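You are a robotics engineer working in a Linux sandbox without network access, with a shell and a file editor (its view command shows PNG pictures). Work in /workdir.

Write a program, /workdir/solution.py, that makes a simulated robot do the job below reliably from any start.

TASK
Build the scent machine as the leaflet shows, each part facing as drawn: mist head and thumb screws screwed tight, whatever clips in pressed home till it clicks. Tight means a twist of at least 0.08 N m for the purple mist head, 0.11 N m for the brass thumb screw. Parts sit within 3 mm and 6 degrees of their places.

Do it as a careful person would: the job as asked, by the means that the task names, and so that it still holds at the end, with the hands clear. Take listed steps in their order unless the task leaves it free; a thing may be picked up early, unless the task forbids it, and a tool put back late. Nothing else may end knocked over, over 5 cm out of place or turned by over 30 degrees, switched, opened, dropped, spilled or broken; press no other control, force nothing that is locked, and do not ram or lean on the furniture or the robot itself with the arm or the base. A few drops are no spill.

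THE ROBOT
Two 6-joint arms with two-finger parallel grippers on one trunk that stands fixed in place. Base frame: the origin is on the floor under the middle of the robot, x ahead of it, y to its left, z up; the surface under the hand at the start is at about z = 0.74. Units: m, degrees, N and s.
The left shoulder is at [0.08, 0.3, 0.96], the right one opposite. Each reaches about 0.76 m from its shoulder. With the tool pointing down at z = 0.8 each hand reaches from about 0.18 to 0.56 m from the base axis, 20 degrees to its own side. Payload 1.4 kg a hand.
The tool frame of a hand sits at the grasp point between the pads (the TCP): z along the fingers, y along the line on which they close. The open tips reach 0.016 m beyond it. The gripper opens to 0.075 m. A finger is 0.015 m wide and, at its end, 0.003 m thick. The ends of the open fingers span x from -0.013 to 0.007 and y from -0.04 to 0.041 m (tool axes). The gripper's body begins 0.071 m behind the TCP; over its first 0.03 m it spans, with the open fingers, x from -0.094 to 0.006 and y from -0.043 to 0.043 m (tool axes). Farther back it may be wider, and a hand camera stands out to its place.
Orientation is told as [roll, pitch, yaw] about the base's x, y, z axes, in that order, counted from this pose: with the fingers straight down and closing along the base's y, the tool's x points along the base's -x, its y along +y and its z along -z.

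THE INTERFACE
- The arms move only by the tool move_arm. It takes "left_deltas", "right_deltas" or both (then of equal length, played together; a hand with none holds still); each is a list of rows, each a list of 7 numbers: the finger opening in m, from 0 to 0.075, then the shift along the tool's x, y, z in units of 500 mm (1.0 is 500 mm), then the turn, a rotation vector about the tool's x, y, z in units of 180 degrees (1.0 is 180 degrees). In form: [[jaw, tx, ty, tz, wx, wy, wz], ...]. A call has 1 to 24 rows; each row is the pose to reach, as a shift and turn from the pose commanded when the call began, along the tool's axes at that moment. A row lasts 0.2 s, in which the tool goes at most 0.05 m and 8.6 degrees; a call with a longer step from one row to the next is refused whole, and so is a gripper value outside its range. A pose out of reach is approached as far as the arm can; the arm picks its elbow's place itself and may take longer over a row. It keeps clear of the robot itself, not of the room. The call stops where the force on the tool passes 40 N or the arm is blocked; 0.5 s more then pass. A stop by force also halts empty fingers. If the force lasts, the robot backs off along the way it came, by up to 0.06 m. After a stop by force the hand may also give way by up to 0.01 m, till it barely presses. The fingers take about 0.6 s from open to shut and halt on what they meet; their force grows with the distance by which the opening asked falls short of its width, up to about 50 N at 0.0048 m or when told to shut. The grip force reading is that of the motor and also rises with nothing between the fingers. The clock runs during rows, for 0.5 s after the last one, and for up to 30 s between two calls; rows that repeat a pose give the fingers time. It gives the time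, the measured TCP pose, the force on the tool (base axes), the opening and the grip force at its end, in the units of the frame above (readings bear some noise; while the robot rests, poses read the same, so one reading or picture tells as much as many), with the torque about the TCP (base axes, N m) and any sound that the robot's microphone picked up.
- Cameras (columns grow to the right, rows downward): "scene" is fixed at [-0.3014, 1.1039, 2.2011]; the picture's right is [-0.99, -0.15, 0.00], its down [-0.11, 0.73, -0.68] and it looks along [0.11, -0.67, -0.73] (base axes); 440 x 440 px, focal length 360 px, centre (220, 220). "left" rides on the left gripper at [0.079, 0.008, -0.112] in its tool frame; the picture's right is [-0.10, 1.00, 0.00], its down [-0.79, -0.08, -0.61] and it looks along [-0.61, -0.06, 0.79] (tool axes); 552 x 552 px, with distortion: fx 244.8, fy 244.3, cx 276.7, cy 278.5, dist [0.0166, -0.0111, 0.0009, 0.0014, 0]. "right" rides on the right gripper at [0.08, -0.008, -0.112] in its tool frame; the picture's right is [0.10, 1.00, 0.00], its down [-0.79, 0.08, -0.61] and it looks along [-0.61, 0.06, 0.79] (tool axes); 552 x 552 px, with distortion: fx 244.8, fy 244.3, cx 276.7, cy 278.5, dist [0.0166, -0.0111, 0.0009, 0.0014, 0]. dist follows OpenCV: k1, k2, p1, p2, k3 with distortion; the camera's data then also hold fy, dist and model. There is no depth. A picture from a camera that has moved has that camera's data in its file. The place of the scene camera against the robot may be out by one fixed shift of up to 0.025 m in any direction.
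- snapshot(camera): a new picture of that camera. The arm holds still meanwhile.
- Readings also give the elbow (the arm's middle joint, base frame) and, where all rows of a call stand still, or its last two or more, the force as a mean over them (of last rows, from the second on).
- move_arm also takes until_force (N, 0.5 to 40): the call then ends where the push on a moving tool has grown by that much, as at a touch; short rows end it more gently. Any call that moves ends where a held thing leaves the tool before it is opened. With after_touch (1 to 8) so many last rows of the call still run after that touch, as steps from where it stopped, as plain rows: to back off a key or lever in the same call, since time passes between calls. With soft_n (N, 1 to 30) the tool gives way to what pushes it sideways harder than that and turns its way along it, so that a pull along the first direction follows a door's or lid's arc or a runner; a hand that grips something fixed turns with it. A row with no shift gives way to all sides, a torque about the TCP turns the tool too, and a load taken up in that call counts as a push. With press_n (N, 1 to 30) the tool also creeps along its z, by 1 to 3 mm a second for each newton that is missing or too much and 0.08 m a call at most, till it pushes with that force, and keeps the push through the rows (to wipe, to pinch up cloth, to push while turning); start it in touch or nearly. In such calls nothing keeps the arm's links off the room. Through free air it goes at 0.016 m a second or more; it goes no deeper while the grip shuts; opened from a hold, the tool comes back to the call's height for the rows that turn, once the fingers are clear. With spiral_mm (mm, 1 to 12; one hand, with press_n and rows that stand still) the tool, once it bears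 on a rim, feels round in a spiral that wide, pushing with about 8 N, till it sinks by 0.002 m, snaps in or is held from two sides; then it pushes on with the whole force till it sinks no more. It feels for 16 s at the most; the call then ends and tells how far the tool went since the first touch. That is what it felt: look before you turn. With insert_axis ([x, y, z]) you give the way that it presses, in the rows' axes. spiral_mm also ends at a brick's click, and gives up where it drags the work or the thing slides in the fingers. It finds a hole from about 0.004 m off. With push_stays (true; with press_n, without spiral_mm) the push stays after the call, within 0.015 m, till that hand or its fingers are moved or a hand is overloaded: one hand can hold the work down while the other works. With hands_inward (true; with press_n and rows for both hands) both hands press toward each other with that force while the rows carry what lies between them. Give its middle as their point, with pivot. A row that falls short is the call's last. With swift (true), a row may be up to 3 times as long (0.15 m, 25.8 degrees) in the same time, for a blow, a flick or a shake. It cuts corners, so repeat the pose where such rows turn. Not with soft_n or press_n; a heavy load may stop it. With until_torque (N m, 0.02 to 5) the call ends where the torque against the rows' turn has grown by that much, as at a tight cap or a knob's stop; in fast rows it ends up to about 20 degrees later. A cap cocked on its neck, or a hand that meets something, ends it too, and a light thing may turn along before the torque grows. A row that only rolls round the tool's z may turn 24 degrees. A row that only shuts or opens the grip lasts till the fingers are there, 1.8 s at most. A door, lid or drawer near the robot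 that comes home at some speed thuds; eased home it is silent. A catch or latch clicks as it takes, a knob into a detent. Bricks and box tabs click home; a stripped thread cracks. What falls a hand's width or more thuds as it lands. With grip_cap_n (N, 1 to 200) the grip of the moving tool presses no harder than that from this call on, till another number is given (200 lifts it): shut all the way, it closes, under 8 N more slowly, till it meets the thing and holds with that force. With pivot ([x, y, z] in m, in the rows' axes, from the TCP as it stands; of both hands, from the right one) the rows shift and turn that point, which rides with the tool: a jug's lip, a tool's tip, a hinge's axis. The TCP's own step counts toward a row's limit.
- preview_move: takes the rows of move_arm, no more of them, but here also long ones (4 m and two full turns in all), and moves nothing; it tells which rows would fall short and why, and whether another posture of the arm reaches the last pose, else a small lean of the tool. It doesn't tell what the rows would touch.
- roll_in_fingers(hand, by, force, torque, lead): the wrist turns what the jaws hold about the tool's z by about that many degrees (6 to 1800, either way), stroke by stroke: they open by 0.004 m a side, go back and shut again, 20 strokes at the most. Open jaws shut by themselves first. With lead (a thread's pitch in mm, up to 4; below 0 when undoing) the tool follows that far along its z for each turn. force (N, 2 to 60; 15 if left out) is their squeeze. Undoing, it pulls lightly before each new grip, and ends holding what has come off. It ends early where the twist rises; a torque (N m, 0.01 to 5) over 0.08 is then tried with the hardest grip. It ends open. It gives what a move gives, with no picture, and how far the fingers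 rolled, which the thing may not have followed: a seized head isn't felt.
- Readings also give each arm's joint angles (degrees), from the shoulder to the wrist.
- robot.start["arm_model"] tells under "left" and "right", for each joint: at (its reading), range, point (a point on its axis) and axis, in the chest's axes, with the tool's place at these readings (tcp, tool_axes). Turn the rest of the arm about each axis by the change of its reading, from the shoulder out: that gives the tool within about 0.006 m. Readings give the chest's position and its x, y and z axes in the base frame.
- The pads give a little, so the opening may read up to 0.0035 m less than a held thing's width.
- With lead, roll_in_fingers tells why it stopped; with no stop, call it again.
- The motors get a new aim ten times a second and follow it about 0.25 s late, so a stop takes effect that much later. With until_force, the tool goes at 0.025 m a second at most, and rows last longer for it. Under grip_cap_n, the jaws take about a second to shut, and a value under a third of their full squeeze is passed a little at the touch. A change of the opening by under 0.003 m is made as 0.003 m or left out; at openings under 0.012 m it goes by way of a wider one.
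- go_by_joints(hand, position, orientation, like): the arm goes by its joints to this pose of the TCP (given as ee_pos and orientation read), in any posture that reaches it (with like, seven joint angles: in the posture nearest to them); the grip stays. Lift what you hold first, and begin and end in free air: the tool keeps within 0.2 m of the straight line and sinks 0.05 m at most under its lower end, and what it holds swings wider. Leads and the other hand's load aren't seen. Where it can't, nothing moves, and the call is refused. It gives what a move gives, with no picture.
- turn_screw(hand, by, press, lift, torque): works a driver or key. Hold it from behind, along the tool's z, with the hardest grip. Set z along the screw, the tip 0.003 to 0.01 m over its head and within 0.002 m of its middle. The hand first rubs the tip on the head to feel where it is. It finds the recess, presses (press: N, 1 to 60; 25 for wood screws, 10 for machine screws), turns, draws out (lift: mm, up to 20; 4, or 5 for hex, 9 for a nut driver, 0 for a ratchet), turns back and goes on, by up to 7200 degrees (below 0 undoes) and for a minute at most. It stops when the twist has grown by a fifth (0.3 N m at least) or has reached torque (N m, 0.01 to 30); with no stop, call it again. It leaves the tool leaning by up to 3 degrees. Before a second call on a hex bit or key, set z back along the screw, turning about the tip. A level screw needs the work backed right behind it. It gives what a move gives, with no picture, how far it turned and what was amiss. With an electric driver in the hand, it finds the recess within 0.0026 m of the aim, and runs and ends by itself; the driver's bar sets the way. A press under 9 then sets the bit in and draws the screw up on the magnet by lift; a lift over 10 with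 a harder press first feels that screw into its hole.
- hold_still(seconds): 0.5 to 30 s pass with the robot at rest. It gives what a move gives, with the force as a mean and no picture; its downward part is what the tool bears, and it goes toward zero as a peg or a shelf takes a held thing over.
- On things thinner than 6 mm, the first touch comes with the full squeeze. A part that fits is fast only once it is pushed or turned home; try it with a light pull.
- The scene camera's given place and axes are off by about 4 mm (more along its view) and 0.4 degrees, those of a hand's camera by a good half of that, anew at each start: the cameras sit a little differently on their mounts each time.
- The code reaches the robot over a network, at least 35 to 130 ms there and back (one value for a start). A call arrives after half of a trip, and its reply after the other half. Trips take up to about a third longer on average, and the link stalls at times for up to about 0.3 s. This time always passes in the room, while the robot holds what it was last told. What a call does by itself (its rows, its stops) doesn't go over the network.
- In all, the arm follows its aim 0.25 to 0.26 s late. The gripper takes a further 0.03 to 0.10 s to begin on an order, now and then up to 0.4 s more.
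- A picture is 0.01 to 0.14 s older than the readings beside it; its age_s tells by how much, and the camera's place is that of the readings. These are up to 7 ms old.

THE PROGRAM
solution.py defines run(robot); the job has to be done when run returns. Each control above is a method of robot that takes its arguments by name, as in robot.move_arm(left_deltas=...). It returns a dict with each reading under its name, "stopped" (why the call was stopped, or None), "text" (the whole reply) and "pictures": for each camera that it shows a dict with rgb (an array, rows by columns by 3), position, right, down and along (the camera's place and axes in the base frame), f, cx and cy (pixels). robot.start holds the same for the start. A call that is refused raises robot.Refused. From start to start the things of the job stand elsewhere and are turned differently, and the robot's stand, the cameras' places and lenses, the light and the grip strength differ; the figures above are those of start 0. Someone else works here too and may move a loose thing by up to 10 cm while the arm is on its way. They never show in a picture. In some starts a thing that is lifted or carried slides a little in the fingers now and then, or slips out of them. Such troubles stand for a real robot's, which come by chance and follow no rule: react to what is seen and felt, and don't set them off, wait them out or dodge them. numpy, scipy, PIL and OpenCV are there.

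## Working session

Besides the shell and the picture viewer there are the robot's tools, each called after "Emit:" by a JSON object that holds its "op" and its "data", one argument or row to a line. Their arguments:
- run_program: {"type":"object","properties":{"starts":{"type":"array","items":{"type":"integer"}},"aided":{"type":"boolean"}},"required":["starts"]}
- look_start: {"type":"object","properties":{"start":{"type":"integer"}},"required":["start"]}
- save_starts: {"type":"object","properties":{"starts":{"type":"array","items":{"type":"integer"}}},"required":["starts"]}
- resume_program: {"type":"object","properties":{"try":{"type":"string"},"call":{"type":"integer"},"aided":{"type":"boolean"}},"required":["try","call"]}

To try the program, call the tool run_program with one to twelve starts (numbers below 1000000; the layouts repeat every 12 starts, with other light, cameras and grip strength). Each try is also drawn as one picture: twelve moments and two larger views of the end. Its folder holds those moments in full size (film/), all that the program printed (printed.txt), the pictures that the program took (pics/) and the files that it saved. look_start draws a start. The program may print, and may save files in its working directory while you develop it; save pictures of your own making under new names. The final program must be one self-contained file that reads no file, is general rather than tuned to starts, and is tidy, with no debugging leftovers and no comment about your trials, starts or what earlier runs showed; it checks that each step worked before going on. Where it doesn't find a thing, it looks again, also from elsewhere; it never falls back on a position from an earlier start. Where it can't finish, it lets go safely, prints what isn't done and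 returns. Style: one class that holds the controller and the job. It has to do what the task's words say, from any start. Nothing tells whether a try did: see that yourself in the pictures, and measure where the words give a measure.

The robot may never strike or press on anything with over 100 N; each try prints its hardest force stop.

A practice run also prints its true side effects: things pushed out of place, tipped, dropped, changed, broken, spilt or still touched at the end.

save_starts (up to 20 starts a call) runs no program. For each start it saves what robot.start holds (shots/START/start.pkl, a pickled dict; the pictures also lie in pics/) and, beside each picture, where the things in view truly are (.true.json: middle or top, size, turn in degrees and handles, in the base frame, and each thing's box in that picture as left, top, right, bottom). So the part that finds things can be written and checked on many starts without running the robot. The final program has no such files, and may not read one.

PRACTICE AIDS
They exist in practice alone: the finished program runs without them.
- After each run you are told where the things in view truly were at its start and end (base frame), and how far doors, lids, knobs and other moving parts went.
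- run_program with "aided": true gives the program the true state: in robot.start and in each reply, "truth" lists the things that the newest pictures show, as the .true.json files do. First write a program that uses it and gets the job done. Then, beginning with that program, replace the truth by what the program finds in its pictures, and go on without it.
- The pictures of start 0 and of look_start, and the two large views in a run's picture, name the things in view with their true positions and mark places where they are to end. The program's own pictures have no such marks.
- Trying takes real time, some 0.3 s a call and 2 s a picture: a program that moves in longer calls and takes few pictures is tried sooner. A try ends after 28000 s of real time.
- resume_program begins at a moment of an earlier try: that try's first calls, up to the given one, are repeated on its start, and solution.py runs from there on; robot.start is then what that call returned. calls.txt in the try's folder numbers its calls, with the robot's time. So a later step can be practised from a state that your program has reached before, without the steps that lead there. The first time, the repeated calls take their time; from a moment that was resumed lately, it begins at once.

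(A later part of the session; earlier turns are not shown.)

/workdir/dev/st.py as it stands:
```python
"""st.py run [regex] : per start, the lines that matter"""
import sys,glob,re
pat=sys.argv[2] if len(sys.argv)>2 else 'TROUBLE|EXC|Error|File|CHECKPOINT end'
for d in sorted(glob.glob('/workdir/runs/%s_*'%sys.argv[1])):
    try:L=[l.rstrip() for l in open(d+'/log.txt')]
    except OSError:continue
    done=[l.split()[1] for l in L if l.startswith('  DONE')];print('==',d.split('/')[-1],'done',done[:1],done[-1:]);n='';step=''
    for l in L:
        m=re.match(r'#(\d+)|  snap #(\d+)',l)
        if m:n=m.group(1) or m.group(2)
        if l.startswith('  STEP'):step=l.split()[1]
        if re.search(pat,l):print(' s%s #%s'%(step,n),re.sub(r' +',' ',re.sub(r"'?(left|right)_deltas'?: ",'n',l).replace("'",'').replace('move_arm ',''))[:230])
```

```bash
cd /workdir; cat src/e_plan.py src/d_search.py; cat dev/ed.py
```

```text
# ---------------------------------------------------------------- room for the gripper

MAP_CORNER, MAP_SIZE = np.array([150.0, -800.0]), (900, 1600)  # one cell a millimetre


def relief_of(things):
    """The height of the highest thing over each spot of the table."""
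    relief = np.zeros(MAP_SIZE, "u1")
    for thing in things:
        layer, slices = np.zeros_like(relief), []
        for piece in thing.shape.pieces:
            rings = apply(thing.T, piece.corners)
            if np.ptp(rings[..., 2], axis=1).max() > 2 or norm(np.ptp(rings.mean(1), axis=0)[:2]) > 2:
                rings = np.linspace(rings, np.roll(rings, 1, 1), 12)
                rings = np.linspace(rings[:, 0], rings[:, 1], 24)
            corners = rings.reshape(-1, 3)
            top = corners[:, 2].max()
            for z in top - 2 * np.unique((top - corners[:, 2]) // 2):
                slices.append((z, z - piece.depth, corners[corners[:, 2] > z - 2.01, :2]))
        for _, z, corners in sorted(slices, key=lambda s: s[0]):
            outline = cv2.convexHull(np.round(8 * (corners - MAP_CORNER)[:, ::-1]).astype("i4"))
            cv2.fillConvexPoly(layer, outline, int(np.clip(round(z), 0, 255)), shift=3)
        relief = np.maximum(relief, layer)
    return relief


def widened(relief, radius):
    """A relief whose heights reach that much farther sideways, or less far if the radius is below 0."""
    kernel = cv2.getStructuringElement(cv2.MORPH_ELLIPSE, (2 * abs(radius) + 1,) * 2)
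    return (cv2.dilate if radius > 0 else cv2.erode)(relief, kernel)


def height(relief, points):
    k = np.clip(points[..., :2] - MAP_CORNER + 0.5, 0, np.subtract(MAP_SIZE, 1)).astype(np.intp)
    return relief[k[..., 0], k[..., 1]]


def gap_over(relief, points):
    """How far the lowest of each set of points stays above a relief."""
    return (points[..., 2] - height(relief, points)).min(-1)


@lru_cache
def hull_points(kind):
    return skin(SHAPES[kind].pieces, min(SHAPES[kind].radius / 3.5, 14))


def unrest(ground, kind, T):
    """By how much a part at each pose would hover over the ground or stick in it."""
    points = apply(T, hull_points(kind))
    return np.maximum(gap_over(ground.wide, points) - 1.5, 0) + np.maximum(-gap_over(ground.narrow, points) - 1.5, 0)


def oddness(kind, T):
    """How unusual it is for a part to lie at T."""
    up = T[2, :3]
    square = [np.abs(SYMMETRY[kind][:, :3, :3] @ turn[2, :3] - up).max(1).min() < 0.1 for turn in RESTING[kind]]
    top_heavy = kind in ("bottle", "pump", "nozzle")
    return 0.0 if square[0] else 0.1 - 0.07 * any(square) + top_heavy * (0.1 + 0.3 * (up[2] < -0.5))


@lru_cache
def hand_skin():
    """Points on the shut gripper, near its tips and farther back; a fourth number tells which finger each is on."""
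    tips, shanks = finger_pieces(0, 3), finger_pieces(0)
    near = skin(tips, 3.5)
    far = skin([piece for piece in shanks if piece.corners[..., 2].max() < -8], 9)
    body = skin(HAND_BODY, 16)
    return (np.c_[near, np.where(near[:, 1] < 0, -1, 1)],
            np.r_[np.c_[far, np.sign(far[:, 1])], np.c_[body, np.zeros(len(body))]])


def hand_points(jaw, every=1):
    """The two sets of points on the gripper, for an opening or for each of several."""
    half = np.asarray(jaw, float)[..., None, None] / 2
    return [points[::every, :3] + points[::every, 3:] * half * [0, 1, 0] for points in hand_skin()]


def crowding(room, T, jaw, give=0.0):
    """A price for how tightly the gripper is hemmed in at each pose; infinite where it collides.

    give: by how much the fingertips may be aimed into what lies under them, as the arm is soft.
    """
    price, jaw = np.full(len(T), np.inf), np.broadcast_to(jaw, len(T))
    left = np.flatnonzero(gap_over(room[1], apply(T, hand_points(jaw, 9)[0])) > -give)
    near, far = (apply(T[left], points) for points in hand_points(jaw[left]))
    for fine, coarse, gap, cost in ((1, 5, 0.5 - give, 3), (1, 5, 0.5, 1.5), (3, 8, 0.5, 0.5), (6, 12, 0.5, 0)):
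        free = (gap_over(room[fine], near) >= gap) & (gap_over(room[coarse], far) >= coarse / 2)
        left, near, far = left[free], near[free], far[free]
        price[left] = cost
    return price


def hands_apart(relative, jaw, other_jaw):
    """The gap between a gripper and another one at each of these poses relative to it."""
    points = apply(relative, np.concatenate(hand_points(other_jaw, 3), -2))
    folded = points.copy()
    folded[..., 1] = np.abs(points[..., 1]) - np.asarray(jaw)[..., None] / 2
    depth = depth_in(ONE_FINGER, folded) + np.clip(-0.15 * (points[..., 2] + 10), 0, 8)
    return -np.maximum(depth, depth_in(BODY, points) + 10).max(-1)


def stepped(A, B, shift, turn):
    """Poses along the straight way from A to B, at most that far and that many degrees apart."""
    distance, angle = apart(A, B)
    count = int(max(distance / shift, angle / turn)) + 1
    return nudged(A, np.outer(np.arange(1, count + 1) / count, step_between(A, B)))


def thinned(path, shift, turn):
    """As few poses of a dense path as keep the steps within these limits."""
    distance, angle = apart(path[:-1], path[1:])
    progress = np.r_[0, np.cumsum(np.maximum(distance / shift, angle / turn))]
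    marks = np.linspace(0, progress[-1], int(progress[-1]) + 2)[1:]
    k = np.clip(np.searchsorted(progress, marks), 1, len(path) - 1)
    share = (marks - progress[k - 1]) / np.maximum(progress[k] - progress[k - 1], 1e-9)
    return nudged(path[k - 1], share[:, None] * step_between(path[k - 1], path[k]))


TABLE_COLOUR = np.array([112.0, 138.0, 117.0])
# Each colour after white balance on the table: hue (None: neutral), its tolerance, ranges of saturation and value.
COLOURS = {
    None: (0, 0, 2, 2, 9, 9),
    "table": (131, 40, 0.11, 0.34, 0.2, 0.9),
    "grey": (None, 0, -1, 0.27, 0.15, 0.8),
    "white": (None, 0, -1, 0.2, 0.52, 9),
    "black": (None, 0, -1, 0.4, 0.001, 0.27),
    "blue": (222, 18, 0.5, 2, 0.15, 9),
    "red": (356, 11, 0.5, 2, 0.2, 9),
    "green": (138, 22, 0.42, 2, 0.12, 9),
    "gold": (70, 35, 0.4, 2, 0.2, 9),
    "yellow": (53, 6, 0.55, 2, 0.35, 9),
    "brass": (43, 9, 0.55, 2, 0.2, 9),
    "orange": (21, 9, 0.72, 2, 0.42, 9),
    "brown": (20, 12, 0.35, 2, 0.2, 0.55),
    "wood": (30, 14, 0.3, 9, 0.2, 9),
    "purple": (275, 20, 0.4, 2, 0.15, 9),
}
COLOUR_INDEX = {name: k for k, name in enumerate(COLOURS)}
CONFUSED = {"brass": ["brass", "yellow", "gold"], "brown": ["brown", "orange", "wood"]}
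SURE, LIKELY, POSSIBLE = 1.0, 0.6, 0.45  # merits of a fit
INNER, OUTER = 64, 48  # template points within and just around an outline


@lru_cache
def colour_table():
    """How well each RGB value, cut to 6 bits a channel, fits each colour."""
    rgb = (np.indices((64, 64, 64)).reshape(3, -1, 1).transpose(1, 2, 0) + 0.5) / 64
    h, s, v = cv2.cvtColor(rgb.astype("f4"), cv2.COLOR_RGB2HSV)[:, 0].T

    def ramp(x):
        return np.clip(x + 0.5, 0, 1)

    red, green, blue = rgb[:, 0].T
    neutral = ramp((0.1 - (green - (red + blue) / 2) / np.maximum(v, 0.3)) / 0.06)
    fits = []
    for name, (hue, wide, s0, s1, v0, v1) in COLOURS.items():
        soft = 0.9 if name in ("white", "black") else 0.35
        fits.append((neutral if hue is None else ramp((wide - np.abs((h - hue + 180) % 360 - 180)) / (wide / 2 + 1)))
                    * ramp((s - s0) / (0.04 + 0.2 * abs(s0))) * ramp((s1 - s) / (0.04 + 0.2 * s1))
                    * ramp(np.log(v / v0) / soft) * ramp(np.log(v1 / v) / soft))
    return np.stack(fits, 1).astype("f4")


def table_gain(rgb):
    """The channel gains that give the table its usual colour, or None where too little of it shows."""
    pixels = cv2.blur(rgb[:330], (5, 5))[::4, ::4].reshape(-1, 3) + 1.0
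    tint = np.log(pixels[:, ::2] / pixels[:, 1:2]) - np.log(TABLE_COLOUR[::2] / TABLE_COLOUR[1])
    fits = (np.abs(tint.mean(1)) < 0.1) & (np.abs(tint).max(1) < 0.22) & (pixels[:, 1] > 70)
    if fits.sum() < 1200:
        return None
    fits &= norm(tint - np.median(tint[fits], 0), axis=1) < 0.07
    return TABLE_COLOUR / np.median(pixels[fits], 0) if fits.sum() > 600 else None


def make_view(picture, gain, T):
    """An undistorted, white-balanced picture with the pose of its camera."""
    K = np.array([[picture["f"], 0, picture["cx"]], [0, picture["fy"], picture["cy"]], [0, 0, 1]])
    size = picture["rgb"].shape[1], int(0.635 * len(picture["rgb"]))  # the gripper's body fills the rest
    lens = cv2.initUndistortRectifyMap(K, np.array(picture["dist"]), None, K, size, cv2.CV_32FC2)[0]
    image = cv2.remap((picture["rgb"] * gain).astype("f4"), lens, None, cv2.INTER_CUBIC)
    image = cv2.GaussianBlur(image, (0, 0), 0.5)
    bits = np.clip(cv2.GaussianBlur(image, (0, 0), 0.5) / 4, 0, 63).astype("i4")
    free = np.zeros(size[::-1], "u1")
    free[6:-6, 6:-6] = 1
    return SimpleNamespace(image=(64 * image).astype("i2"), codes=bits[..., 0] << 12 | bits[..., 1] << 6 | bits[..., 2],
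                           free=free, T=T, focal=K[[0, 1], [0, 1]], centre=K[:2, 2], screens=())


def outline_mask(view, pieces, T, margin):
    """The pixels that some pieces cover, widened by a margin."""
    mask = np.zeros_like(view.free)
    for piece in pieces:
        corners = piece.corners.reshape(-1, 3)
        pixels, depth = project(view, apply(T, corners))
        if depth.min() < 15 < depth.max():
            pixels, depth = project(view, apply(T, np.linspace(corners[:, None], corners, 20).reshape(-1, 3)))
        if depth.max() > 15:
            cv2.fillConvexPoly(mask, cv2.convexHull(np.round(pixels[depth > 15]).astype("i4")), 1)
    return cv2.dilate(mask, np.ones((2 * margin + 1,) * 2))


def without(view, things, colours=COLOURS):
    """A copy of a view in which the pieces of these things that have these colours are blotted out."""
    free = view.free.copy()
    for thing in things:
        free[outline_mask(view, [p for p in thing.shape.pieces if p.colour in colours], thing.T, 2) > 0] = 0
    return SimpleNamespace(**dict(vars(view), free=free))


@lru_cache
def directions(count=160):
    """Unit vectors spread evenly over the sphere."""
    z, a = 1 - (2 * np.arange(count) + 1) / count, np.arange(count) * np.pi * (3 - 5 ** 0.5)
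    return np.c_[np.sqrt(1 - z * z) * np.cos(a), np.sqrt(1 - z * z) * np.sin(a), z]


def templates(shape):
    """For each viewing direction: points within the solid's outline and just around it, with their colours."""
    if shape.templates is None:
        colours = np.array([COLOUR_INDEX[p.colour] for p in shape.pieces])
        pitch, points, labels = 0.7 + shape.radius / 45, [], []
        for d in directions():
            axes = np.linalg.svd(d[None])[2][1:]
            flat = shape.corners @ axes.T
            a, b = np.meshgrid(*(np.arange(lo - 3 * pitch, hi + 3 * pitch, pitch)
                                 for lo, hi in zip(flat.min(0), flat.max(0))))
            origins = np.c_[a.ravel(), b.ravel()] @ axes + d * shape.radius
            run, piece = cast(shape, origins, -d + 0 * origins)
            hit = np.isfinite(run)
            gap, (row, column) = distance_transform_edt(~hit.reshape(a.shape), return_indices=True)
            nearest = (row * a.shape[1] + column).ravel()
            usable = colours[piece[nearest]] > 0
            usable |= ~usable.any()
            sets = np.flatnonzero(hit & usable), np.flatnonzero(~hit & (gap.ravel() < 2.9) & (usable | ~hit))
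            k = np.concatenate([s[np.linspace(0, len(s) - 1, n).astype(int)] for s, n in zip(sets, (INNER, OUTER))])
            points.append(origins[k] - d * run[nearest[k], None])
            labels.append(colours[piece[nearest[k]]])
        shape.templates = np.array(points), np.array(labels)
    return shape.templates


def main_colour(shape):
    return next(piece.colour for piece in shape.pieces if piece.colour not in (None, "grey"))


def colour_middle(shape):
    points, labels = templates(shape)
    return points[:, :INNER][labels[:, :INNER] == COLOUR_INDEX[main_colour(shape)]].mean(0)


def likeness(views, shape, T, others=None):
    """How well a solid at each pose explains the colours: 1 if they fill its outline and end there."""
    points, labels = templates(shape)
    total, weights = 0.0, 0.05
    for view in views:
        toward = np.einsum("nij,ni->nj", T[:, :3, :3], view.T[:3, 3] - T[:, :3, 3])
        k = (toward @ directions().T).argmax(1)
        world = apply(T, points[k])
        flat = pixel_index(view.free, project(view, world)[0])
        clear = view.free.take(flat)
        if others is not None:
            clear = in_sight(view, world.reshape(-1, 3), others).reshape(flat.shape)
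        fits = colour_table().take(view.codes.take(flat) * len(COLOURS) + labels[k]) * clear
        inner, outer = clear[:, :INNER].sum(1), clear[:, INNER:].sum(1)
        weight = inner / INNER * 200 / np.maximum(norm(toward, axis=1), 150)
        total += weight * (fits[:, :INNER].sum(1) / (inner + 2) - fits[:, INNER:].sum(1) / (outer + 2))
        weights += weight
    return total / weights


def climb(score, T, cov, rng, rounds=8, tries=40):
    """Improves each pose by random trials that narrow from round to round; gives poses and scores."""
    for scale in np.geomspace(1, 0.2, rounds):
        steps = rng.multivariate_normal(np.zeros(6), cov * scale ** 2, (len(T), tries))
        steps[:, 0] = 0
        scores = score(nudged(T[:, None], steps).reshape(-1, 4, 4)).reshape(len(T), tries)
        best = np.take_along_axis(steps, np.argsort(-scores)[:, :4, None], 1)
        T = nudged(T, np.average(best, 1, [4, 2, 1, 1]))
    return T, score(T)


def holes_side(views, T):
    """The turn about its length that brings the bridge's model at T to have its holes where the views show them."""
    turns, scores = about("x", [0, 90, 180, 270]), []
    spots = np.array([(x + dx, dy, -7) for x in (-17, 17, -7, 7) for dx in (-1.5, 1.5) for dy in (-1.5, 1.5)])
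    for face in T @ turns:
        dark, weights = 0.2 + 0.05 * face[2, 2], 1.0
        for view in views:
            pixels = project(view, apply(face, spots))[0]
            facing = -face[:3, 2] @ unit(view.T[:3, 3] - face[:3, 3])
            if facing > 0.25 and pick_pixels(view.free, pixels).all():
                ends, middle = pick_pixels(view.image[..., 0], pixels).reshape(2, -1).mean(1)
                dark, weights = dark + 20 * facing * (1 - ends / middle), weights + 20 * facing
        scores.append(dark / weights)
    return turns[np.argmax(scores)]


def neck_side(views, T):
    """The turn about its body that brings the bottle's model at T to have its neck where the views show it."""
    body, neck, _ = SHAPES["bottle"].pieces
    turns = at(z=-5) @ np.r_[about("x", [0, 90, 180, 270]), about("y", [90, 270])] @ at(z=5)
    points, scores = apply(T @ turns, skin([neck], 3)), 0.06 * (T @ turns)[:, 2, 2]
    for view in views:
        pixels = project(view, points)[0]
        beside = pick_pixels(view.free > outline_mask(view, [body], T, 1), pixels)
        scores += (beside * (colour_table()[pick_pixels(view.codes, pixels), COLOUR_INDEX["brown"]] - 0.5)).mean(1)
    return turns[scores.argmax()]


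def right_way_up(kind, views, T):
    """A part's pose, put right by its small features where its outline fits in several ways."""
    side = {"bridge": holes_side, "bottle": neck_side}.get(kind)
    return T @ side(views, T) if side else T


def signs_of(kind, view):
    """How much each pixel suggests a part: by its colour or, as the nozzle mirrors all around it, by a dark hole."""
    colour = main_colour(SHAPES[kind])
    fits = colour_table()[view.codes, COLOUR_INDEX[colour]]
    signs = cv2.blur(fits, (3, 3))
    if colour in ("white", "black"):
        signs -= cv2.medianBlur((255 * fits).astype("u1"), 61) / 255
    if kind == "nozzle":
        grey, lines = view.image.min(2).astype("f4") / 64, (np.ones((1, 13)), np.ones((13, 1)), np.eye(9), np.eye(9)[::-1])
        filled = np.min([cv2.morphologyEx(grey, cv2.MORPH_CLOSE, line.astype("u1")) for line in lines], 0)
        signs = 0.25 * signs + cv2.dilate(np.clip((filled - grey) / 50, 0, 1), np.ones((5, 5)))
    return signs


def calibrate(errors, sightings, mounts):
    """Fits the arms' errors and the landmarks' places to all sightings of landmarks; gives the errors."""
    marks = list({id(s.thing): s.thing for s in sightings}.values())
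    usual = np.r_[[2.0] * 6, [0.5] * 3, 4, 4, 6, [0.8] * 3, [0.15] * 3]
    stacks = []
    for k, hand in enumerate(SIDE):
        own = [s for s in sightings if s.hand == hand]
        if own:
            stacks.append((k, hand, np.array([s.q for s in own]), np.array([mounts[hand] @ s.seen for s in own]),
                           [[m is s.thing for m in marks].index(True) for s in own],
                           np.array([np.linalg.cholesky(inv(s.cov)).T for s in own])))

    def places(x):
        return at(*x[36:].reshape(-1, 3).T[:2]) @ about("z", x[38::3])

    def misfit(x):
        parts = [x[:36] / np.tile(usual, 2)]
        for k, hand, q, seen, index, weight in stacks:
            off = step_between(places(x)[index], true_pose(hand, x[18 * k:18 * k + 18], q) @ seen)
            off = np.einsum("nij,nj->ni", weight, off)
            parts.append((off / (1 + (off ** 2).sum(1, keepdims=True) / robust) ** 0.25).ravel())
        return np.concatenate(parts)

    robust = 25.0
    start = [[m.T[0, 3], m.T[1, 3], np.degrees(np.arctan2(m.T[1, 0], m.T[0, 0]))] for m in marks]
    x = least_squares(misfit, np.r_[errors["left"], errors["right"], np.ravel(start)], max_nfev=20).x
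    for mark, T in zip(marks, places(x)):
        mark.T = T
    return {"left": x[:18], "right": x[18:36]}


"""sub(file, old, new): exact unique replacement in src/; span(file, start, end, new): replaces from start up to (not including) end"""
import glob
def path(f): return glob.glob('/workdir/src/%s*.py'%f)[0]
def sub(f,a,b):
    s=open(path(f)).read();assert s.count(a)==1,(f,s.count(a),a[:70]);open(path(f),'w').write(s.replace(a,b))
def span(f,a,z,b):
    s=open(path(f)).read();assert s.count(a)==1,(f,s.count(a),a[:70]);i=s.index(a);j=s.index(z,i+1) if z else len(s);open(path(f),'w').write(s[:i]+b+s[j:])
```

```bash
cd /workdir; for a in "49 515 531" "49 886 893" "50 124 132"; do set -- $a; echo "== $a"; awk -v lo=$2 -v hi=$3 '/^#/{n=substr($1,2)+0} n>=lo&&n<=hi' runs/041_start$1/log.txt | grep -v snap | sed "s/move_arm //;s/'//g;s/_deltas//" | cut -c1-330; done; grep -h "out of reach" runs/041_*/log.txt | sed 's/.*g[0-9]* //' | cut -c1-260 | sort | uniq -c | sort -rn | head; python3 dev/st.py 041 'TROUBLE' | sed -n '/start53/,$p' | cut -c1-150
```

```text
== 49 515 531
#515 t887 l {left: 3} F[-1.7, 2.0, -1.6] w1.3 g55 
  register 4 0.83 866.42 [ 0.54 -0.86  1.28 -0.07  0.03  0.22]
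  held card 1.20 0.82 [-0.51 -0.15 -0.62  0.43 -0.34 -0.16]
#517 t888 l {left: 2} F[-6.7, 7.6, 0.2] w1.3 g56 
  register 1 0.85 880.12 [-1.02 -0.49 -0.42  0.06  0.03 -0.13]
#519 t889 l {left: 2} F[2.1, -1.9, 0.3] w1.3 g56 
#521 t890 l {left: 2} F[0.4, -0.7, 0.1] w1.3 g56 
  held card 0.96 0.67 [-0.82 -0.71 -0.9   1.15 -0.68  0.57] slid 1.11 [-0.83  0.43 -1.01 -0.31 -1.95 -0.84]
#522 t893 l {left: 9} F[4.0, -2.6, 4.2] w1.3 g56 
#523 t895 l {left: 9} F[-1.0, 3.2, 6.5] w1.3 g56 
  TROUBLE the left hand did not get through its move (None)
#524 t896 go_by_joints r {} F[-0.4, 0.7, 0.1] w59.9 g0 
#525 t897 go_by_joints l {} F[-4.6, 5.4, -0.4] w1.3 g56 
#527 t898 l {left: 2} F[-1.1, 2.3, 0.3] w1.3 g55 
#529 t899 l {left: 2} F[5.0, -4.8, 1.2] w1.3 g56 
  held card 1.21 0.82 [-0.2  -0.03 -0.08  0.47 -0.37 -0.28] slid 1.23 [ 3.97  0.02 -6.56  0.4   5.34  0.62]
#530 t902 l {left: 11} F[6.3, -7.2, 1.4] w1.3 g55 
  TROUBLE the left hand did not get through its move (None)
#531 t903 go_by_joints r {} F[0.0, -1.3, 0.0] w59.9 g0 
== 49 886 893
#886 t1455 go_by_joints l {} F[5.4, -4.9, 0.2] w1.3 g60 
  lift [ 4.74  4.   19.67]
#887 t1456 l {left: 4} F[1.9, -0.3, 0.2] w1.3 g60 
  register 4 0.81 896.07 [ 2.44  1.55  1.44 -0.01 -0.08  0.4 ]
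  held card 1.17 0.80 [-1.45 -0.02 -0.3   0.13 -1.64 -0.18]
#889 t1457 l {left: 1} F[-5.6, 7.8, 0.1] w1.3 g60 
  register 1 0.26 868.03 [ 0.27 -0.33  0.13  0.18  0.47 -0.07]
  register 6 0.84 891.82 [-2.36 -1.41 -0.99  0.15  0.14 -0.22]
  held card 1.18 0.82 [-1.75 -0.02 -0.16  0.07 -2.58 -0.06]
#891 t1461 l {left: 16} F[-1.8, 3.7, 7.4] w1.3 g61 
#892 t1463 l {left: 7} F[-0.6, 2.5, 8.6] w1.3 g60 
  TROUBLE the left hand did not get through its move (None)
  EXC Traceback (most recent call last):
  File "/workdir/dev/devrun.py", line 51, in go
    for step in STEPS[max(first,0):last]:s.complete(step)
                                         ~~~~~~~~~~^^^^^^
  File "/workdir/dev/devrun.py", line 47, in complete
    k=[x is step for x in STEPS].index(True);s.save(s%d%k);s.note(STEP,k,step.kind);super().complete(step);s.note(DONE,k,step.kind)
                                                                                        ~~~~~~~~~~~~~~~~^^^^^^
  File "/workdir/dev/main.py", line 2231, in complete
    raise Trouble("the %s could not be fitted" % step.kind)
main.Trouble: the card could not be fitted

== 50 124 132
#124 t277 l {left: 1} F[0.9, 0.3, 0.2] w29.6 g0 
#125 t278 l {left: 2} F[-0.9, -0.2, -0.9] w29.6 g0 
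  settled [-0.74  0.15 -1.17  0.01  0.22  0.14]
#126 t280 l {left: 2, grip_cap_n: 45} F[0.1, -0.6, -0.4] w11.4 g45 
#127 t281 l {left: 5} F[-2.0, 1.4, -4.4] w11.4 g45 
#128 t283 l {left: 4} F[1.3, 0.1, -5.4] w11.4 g44 
#129 t284 l {left: 3} F[-6.6, 3.1, -5.7] w11.4 g45 
#131 t286 l {left: 2} F[-9.5, 5.2, -6.6] w11.4 g45 
  TROUBLE the left hand did not get through its move (None)
#132 t286 go_by_joints r {} F[0.6, -0.6, 0.4] w74.9 g0 
      1 left hand out of reach, approached as far as the arm can: row 6 (row 6: the arm can't take that pose from this posture; short by 0.0 m and 0.0 degrees) | the left went: [0.0019, 0.0014, -0.0017]
      1 left hand out of reach, approached as far as the arm can: row 6 (row 6: the arm can't take that pose from this posture; short by 0.0 m and 0.0 degrees) | the left went: [0.0003, 0.0014, -0.0022]
== 041_start53 done [] []
 s #215  TROUBLE the right hand did not get through its move (stopped in row 11 (right hand): the held thing left the tool; the commanded pose is now 
 s #404  TROUBLE the mist head is not to be found
 s #410  TROUBLE the chassis is not where it was
 s0 #475  TROUBLE the machine is not where it was
 s0 #540  TROUBLE the machine is not where it was
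 s0 #605  TROUBLE the machine is not where it was
 s0 #670  TROUBLE the machine is not where it was
 s0 #736  TROUBLE the machine is not where it was
 s0 #804  TROUBLE the machine is not where it was
 s0 #869  TROUBLE the machine is not where it was
 s0 #939  TROUBLE the machine is not where it was
 s0 #1006  TROUBLE the machine is not where it was
 s0 #1074  TROUBLE the machine is not where it was
```

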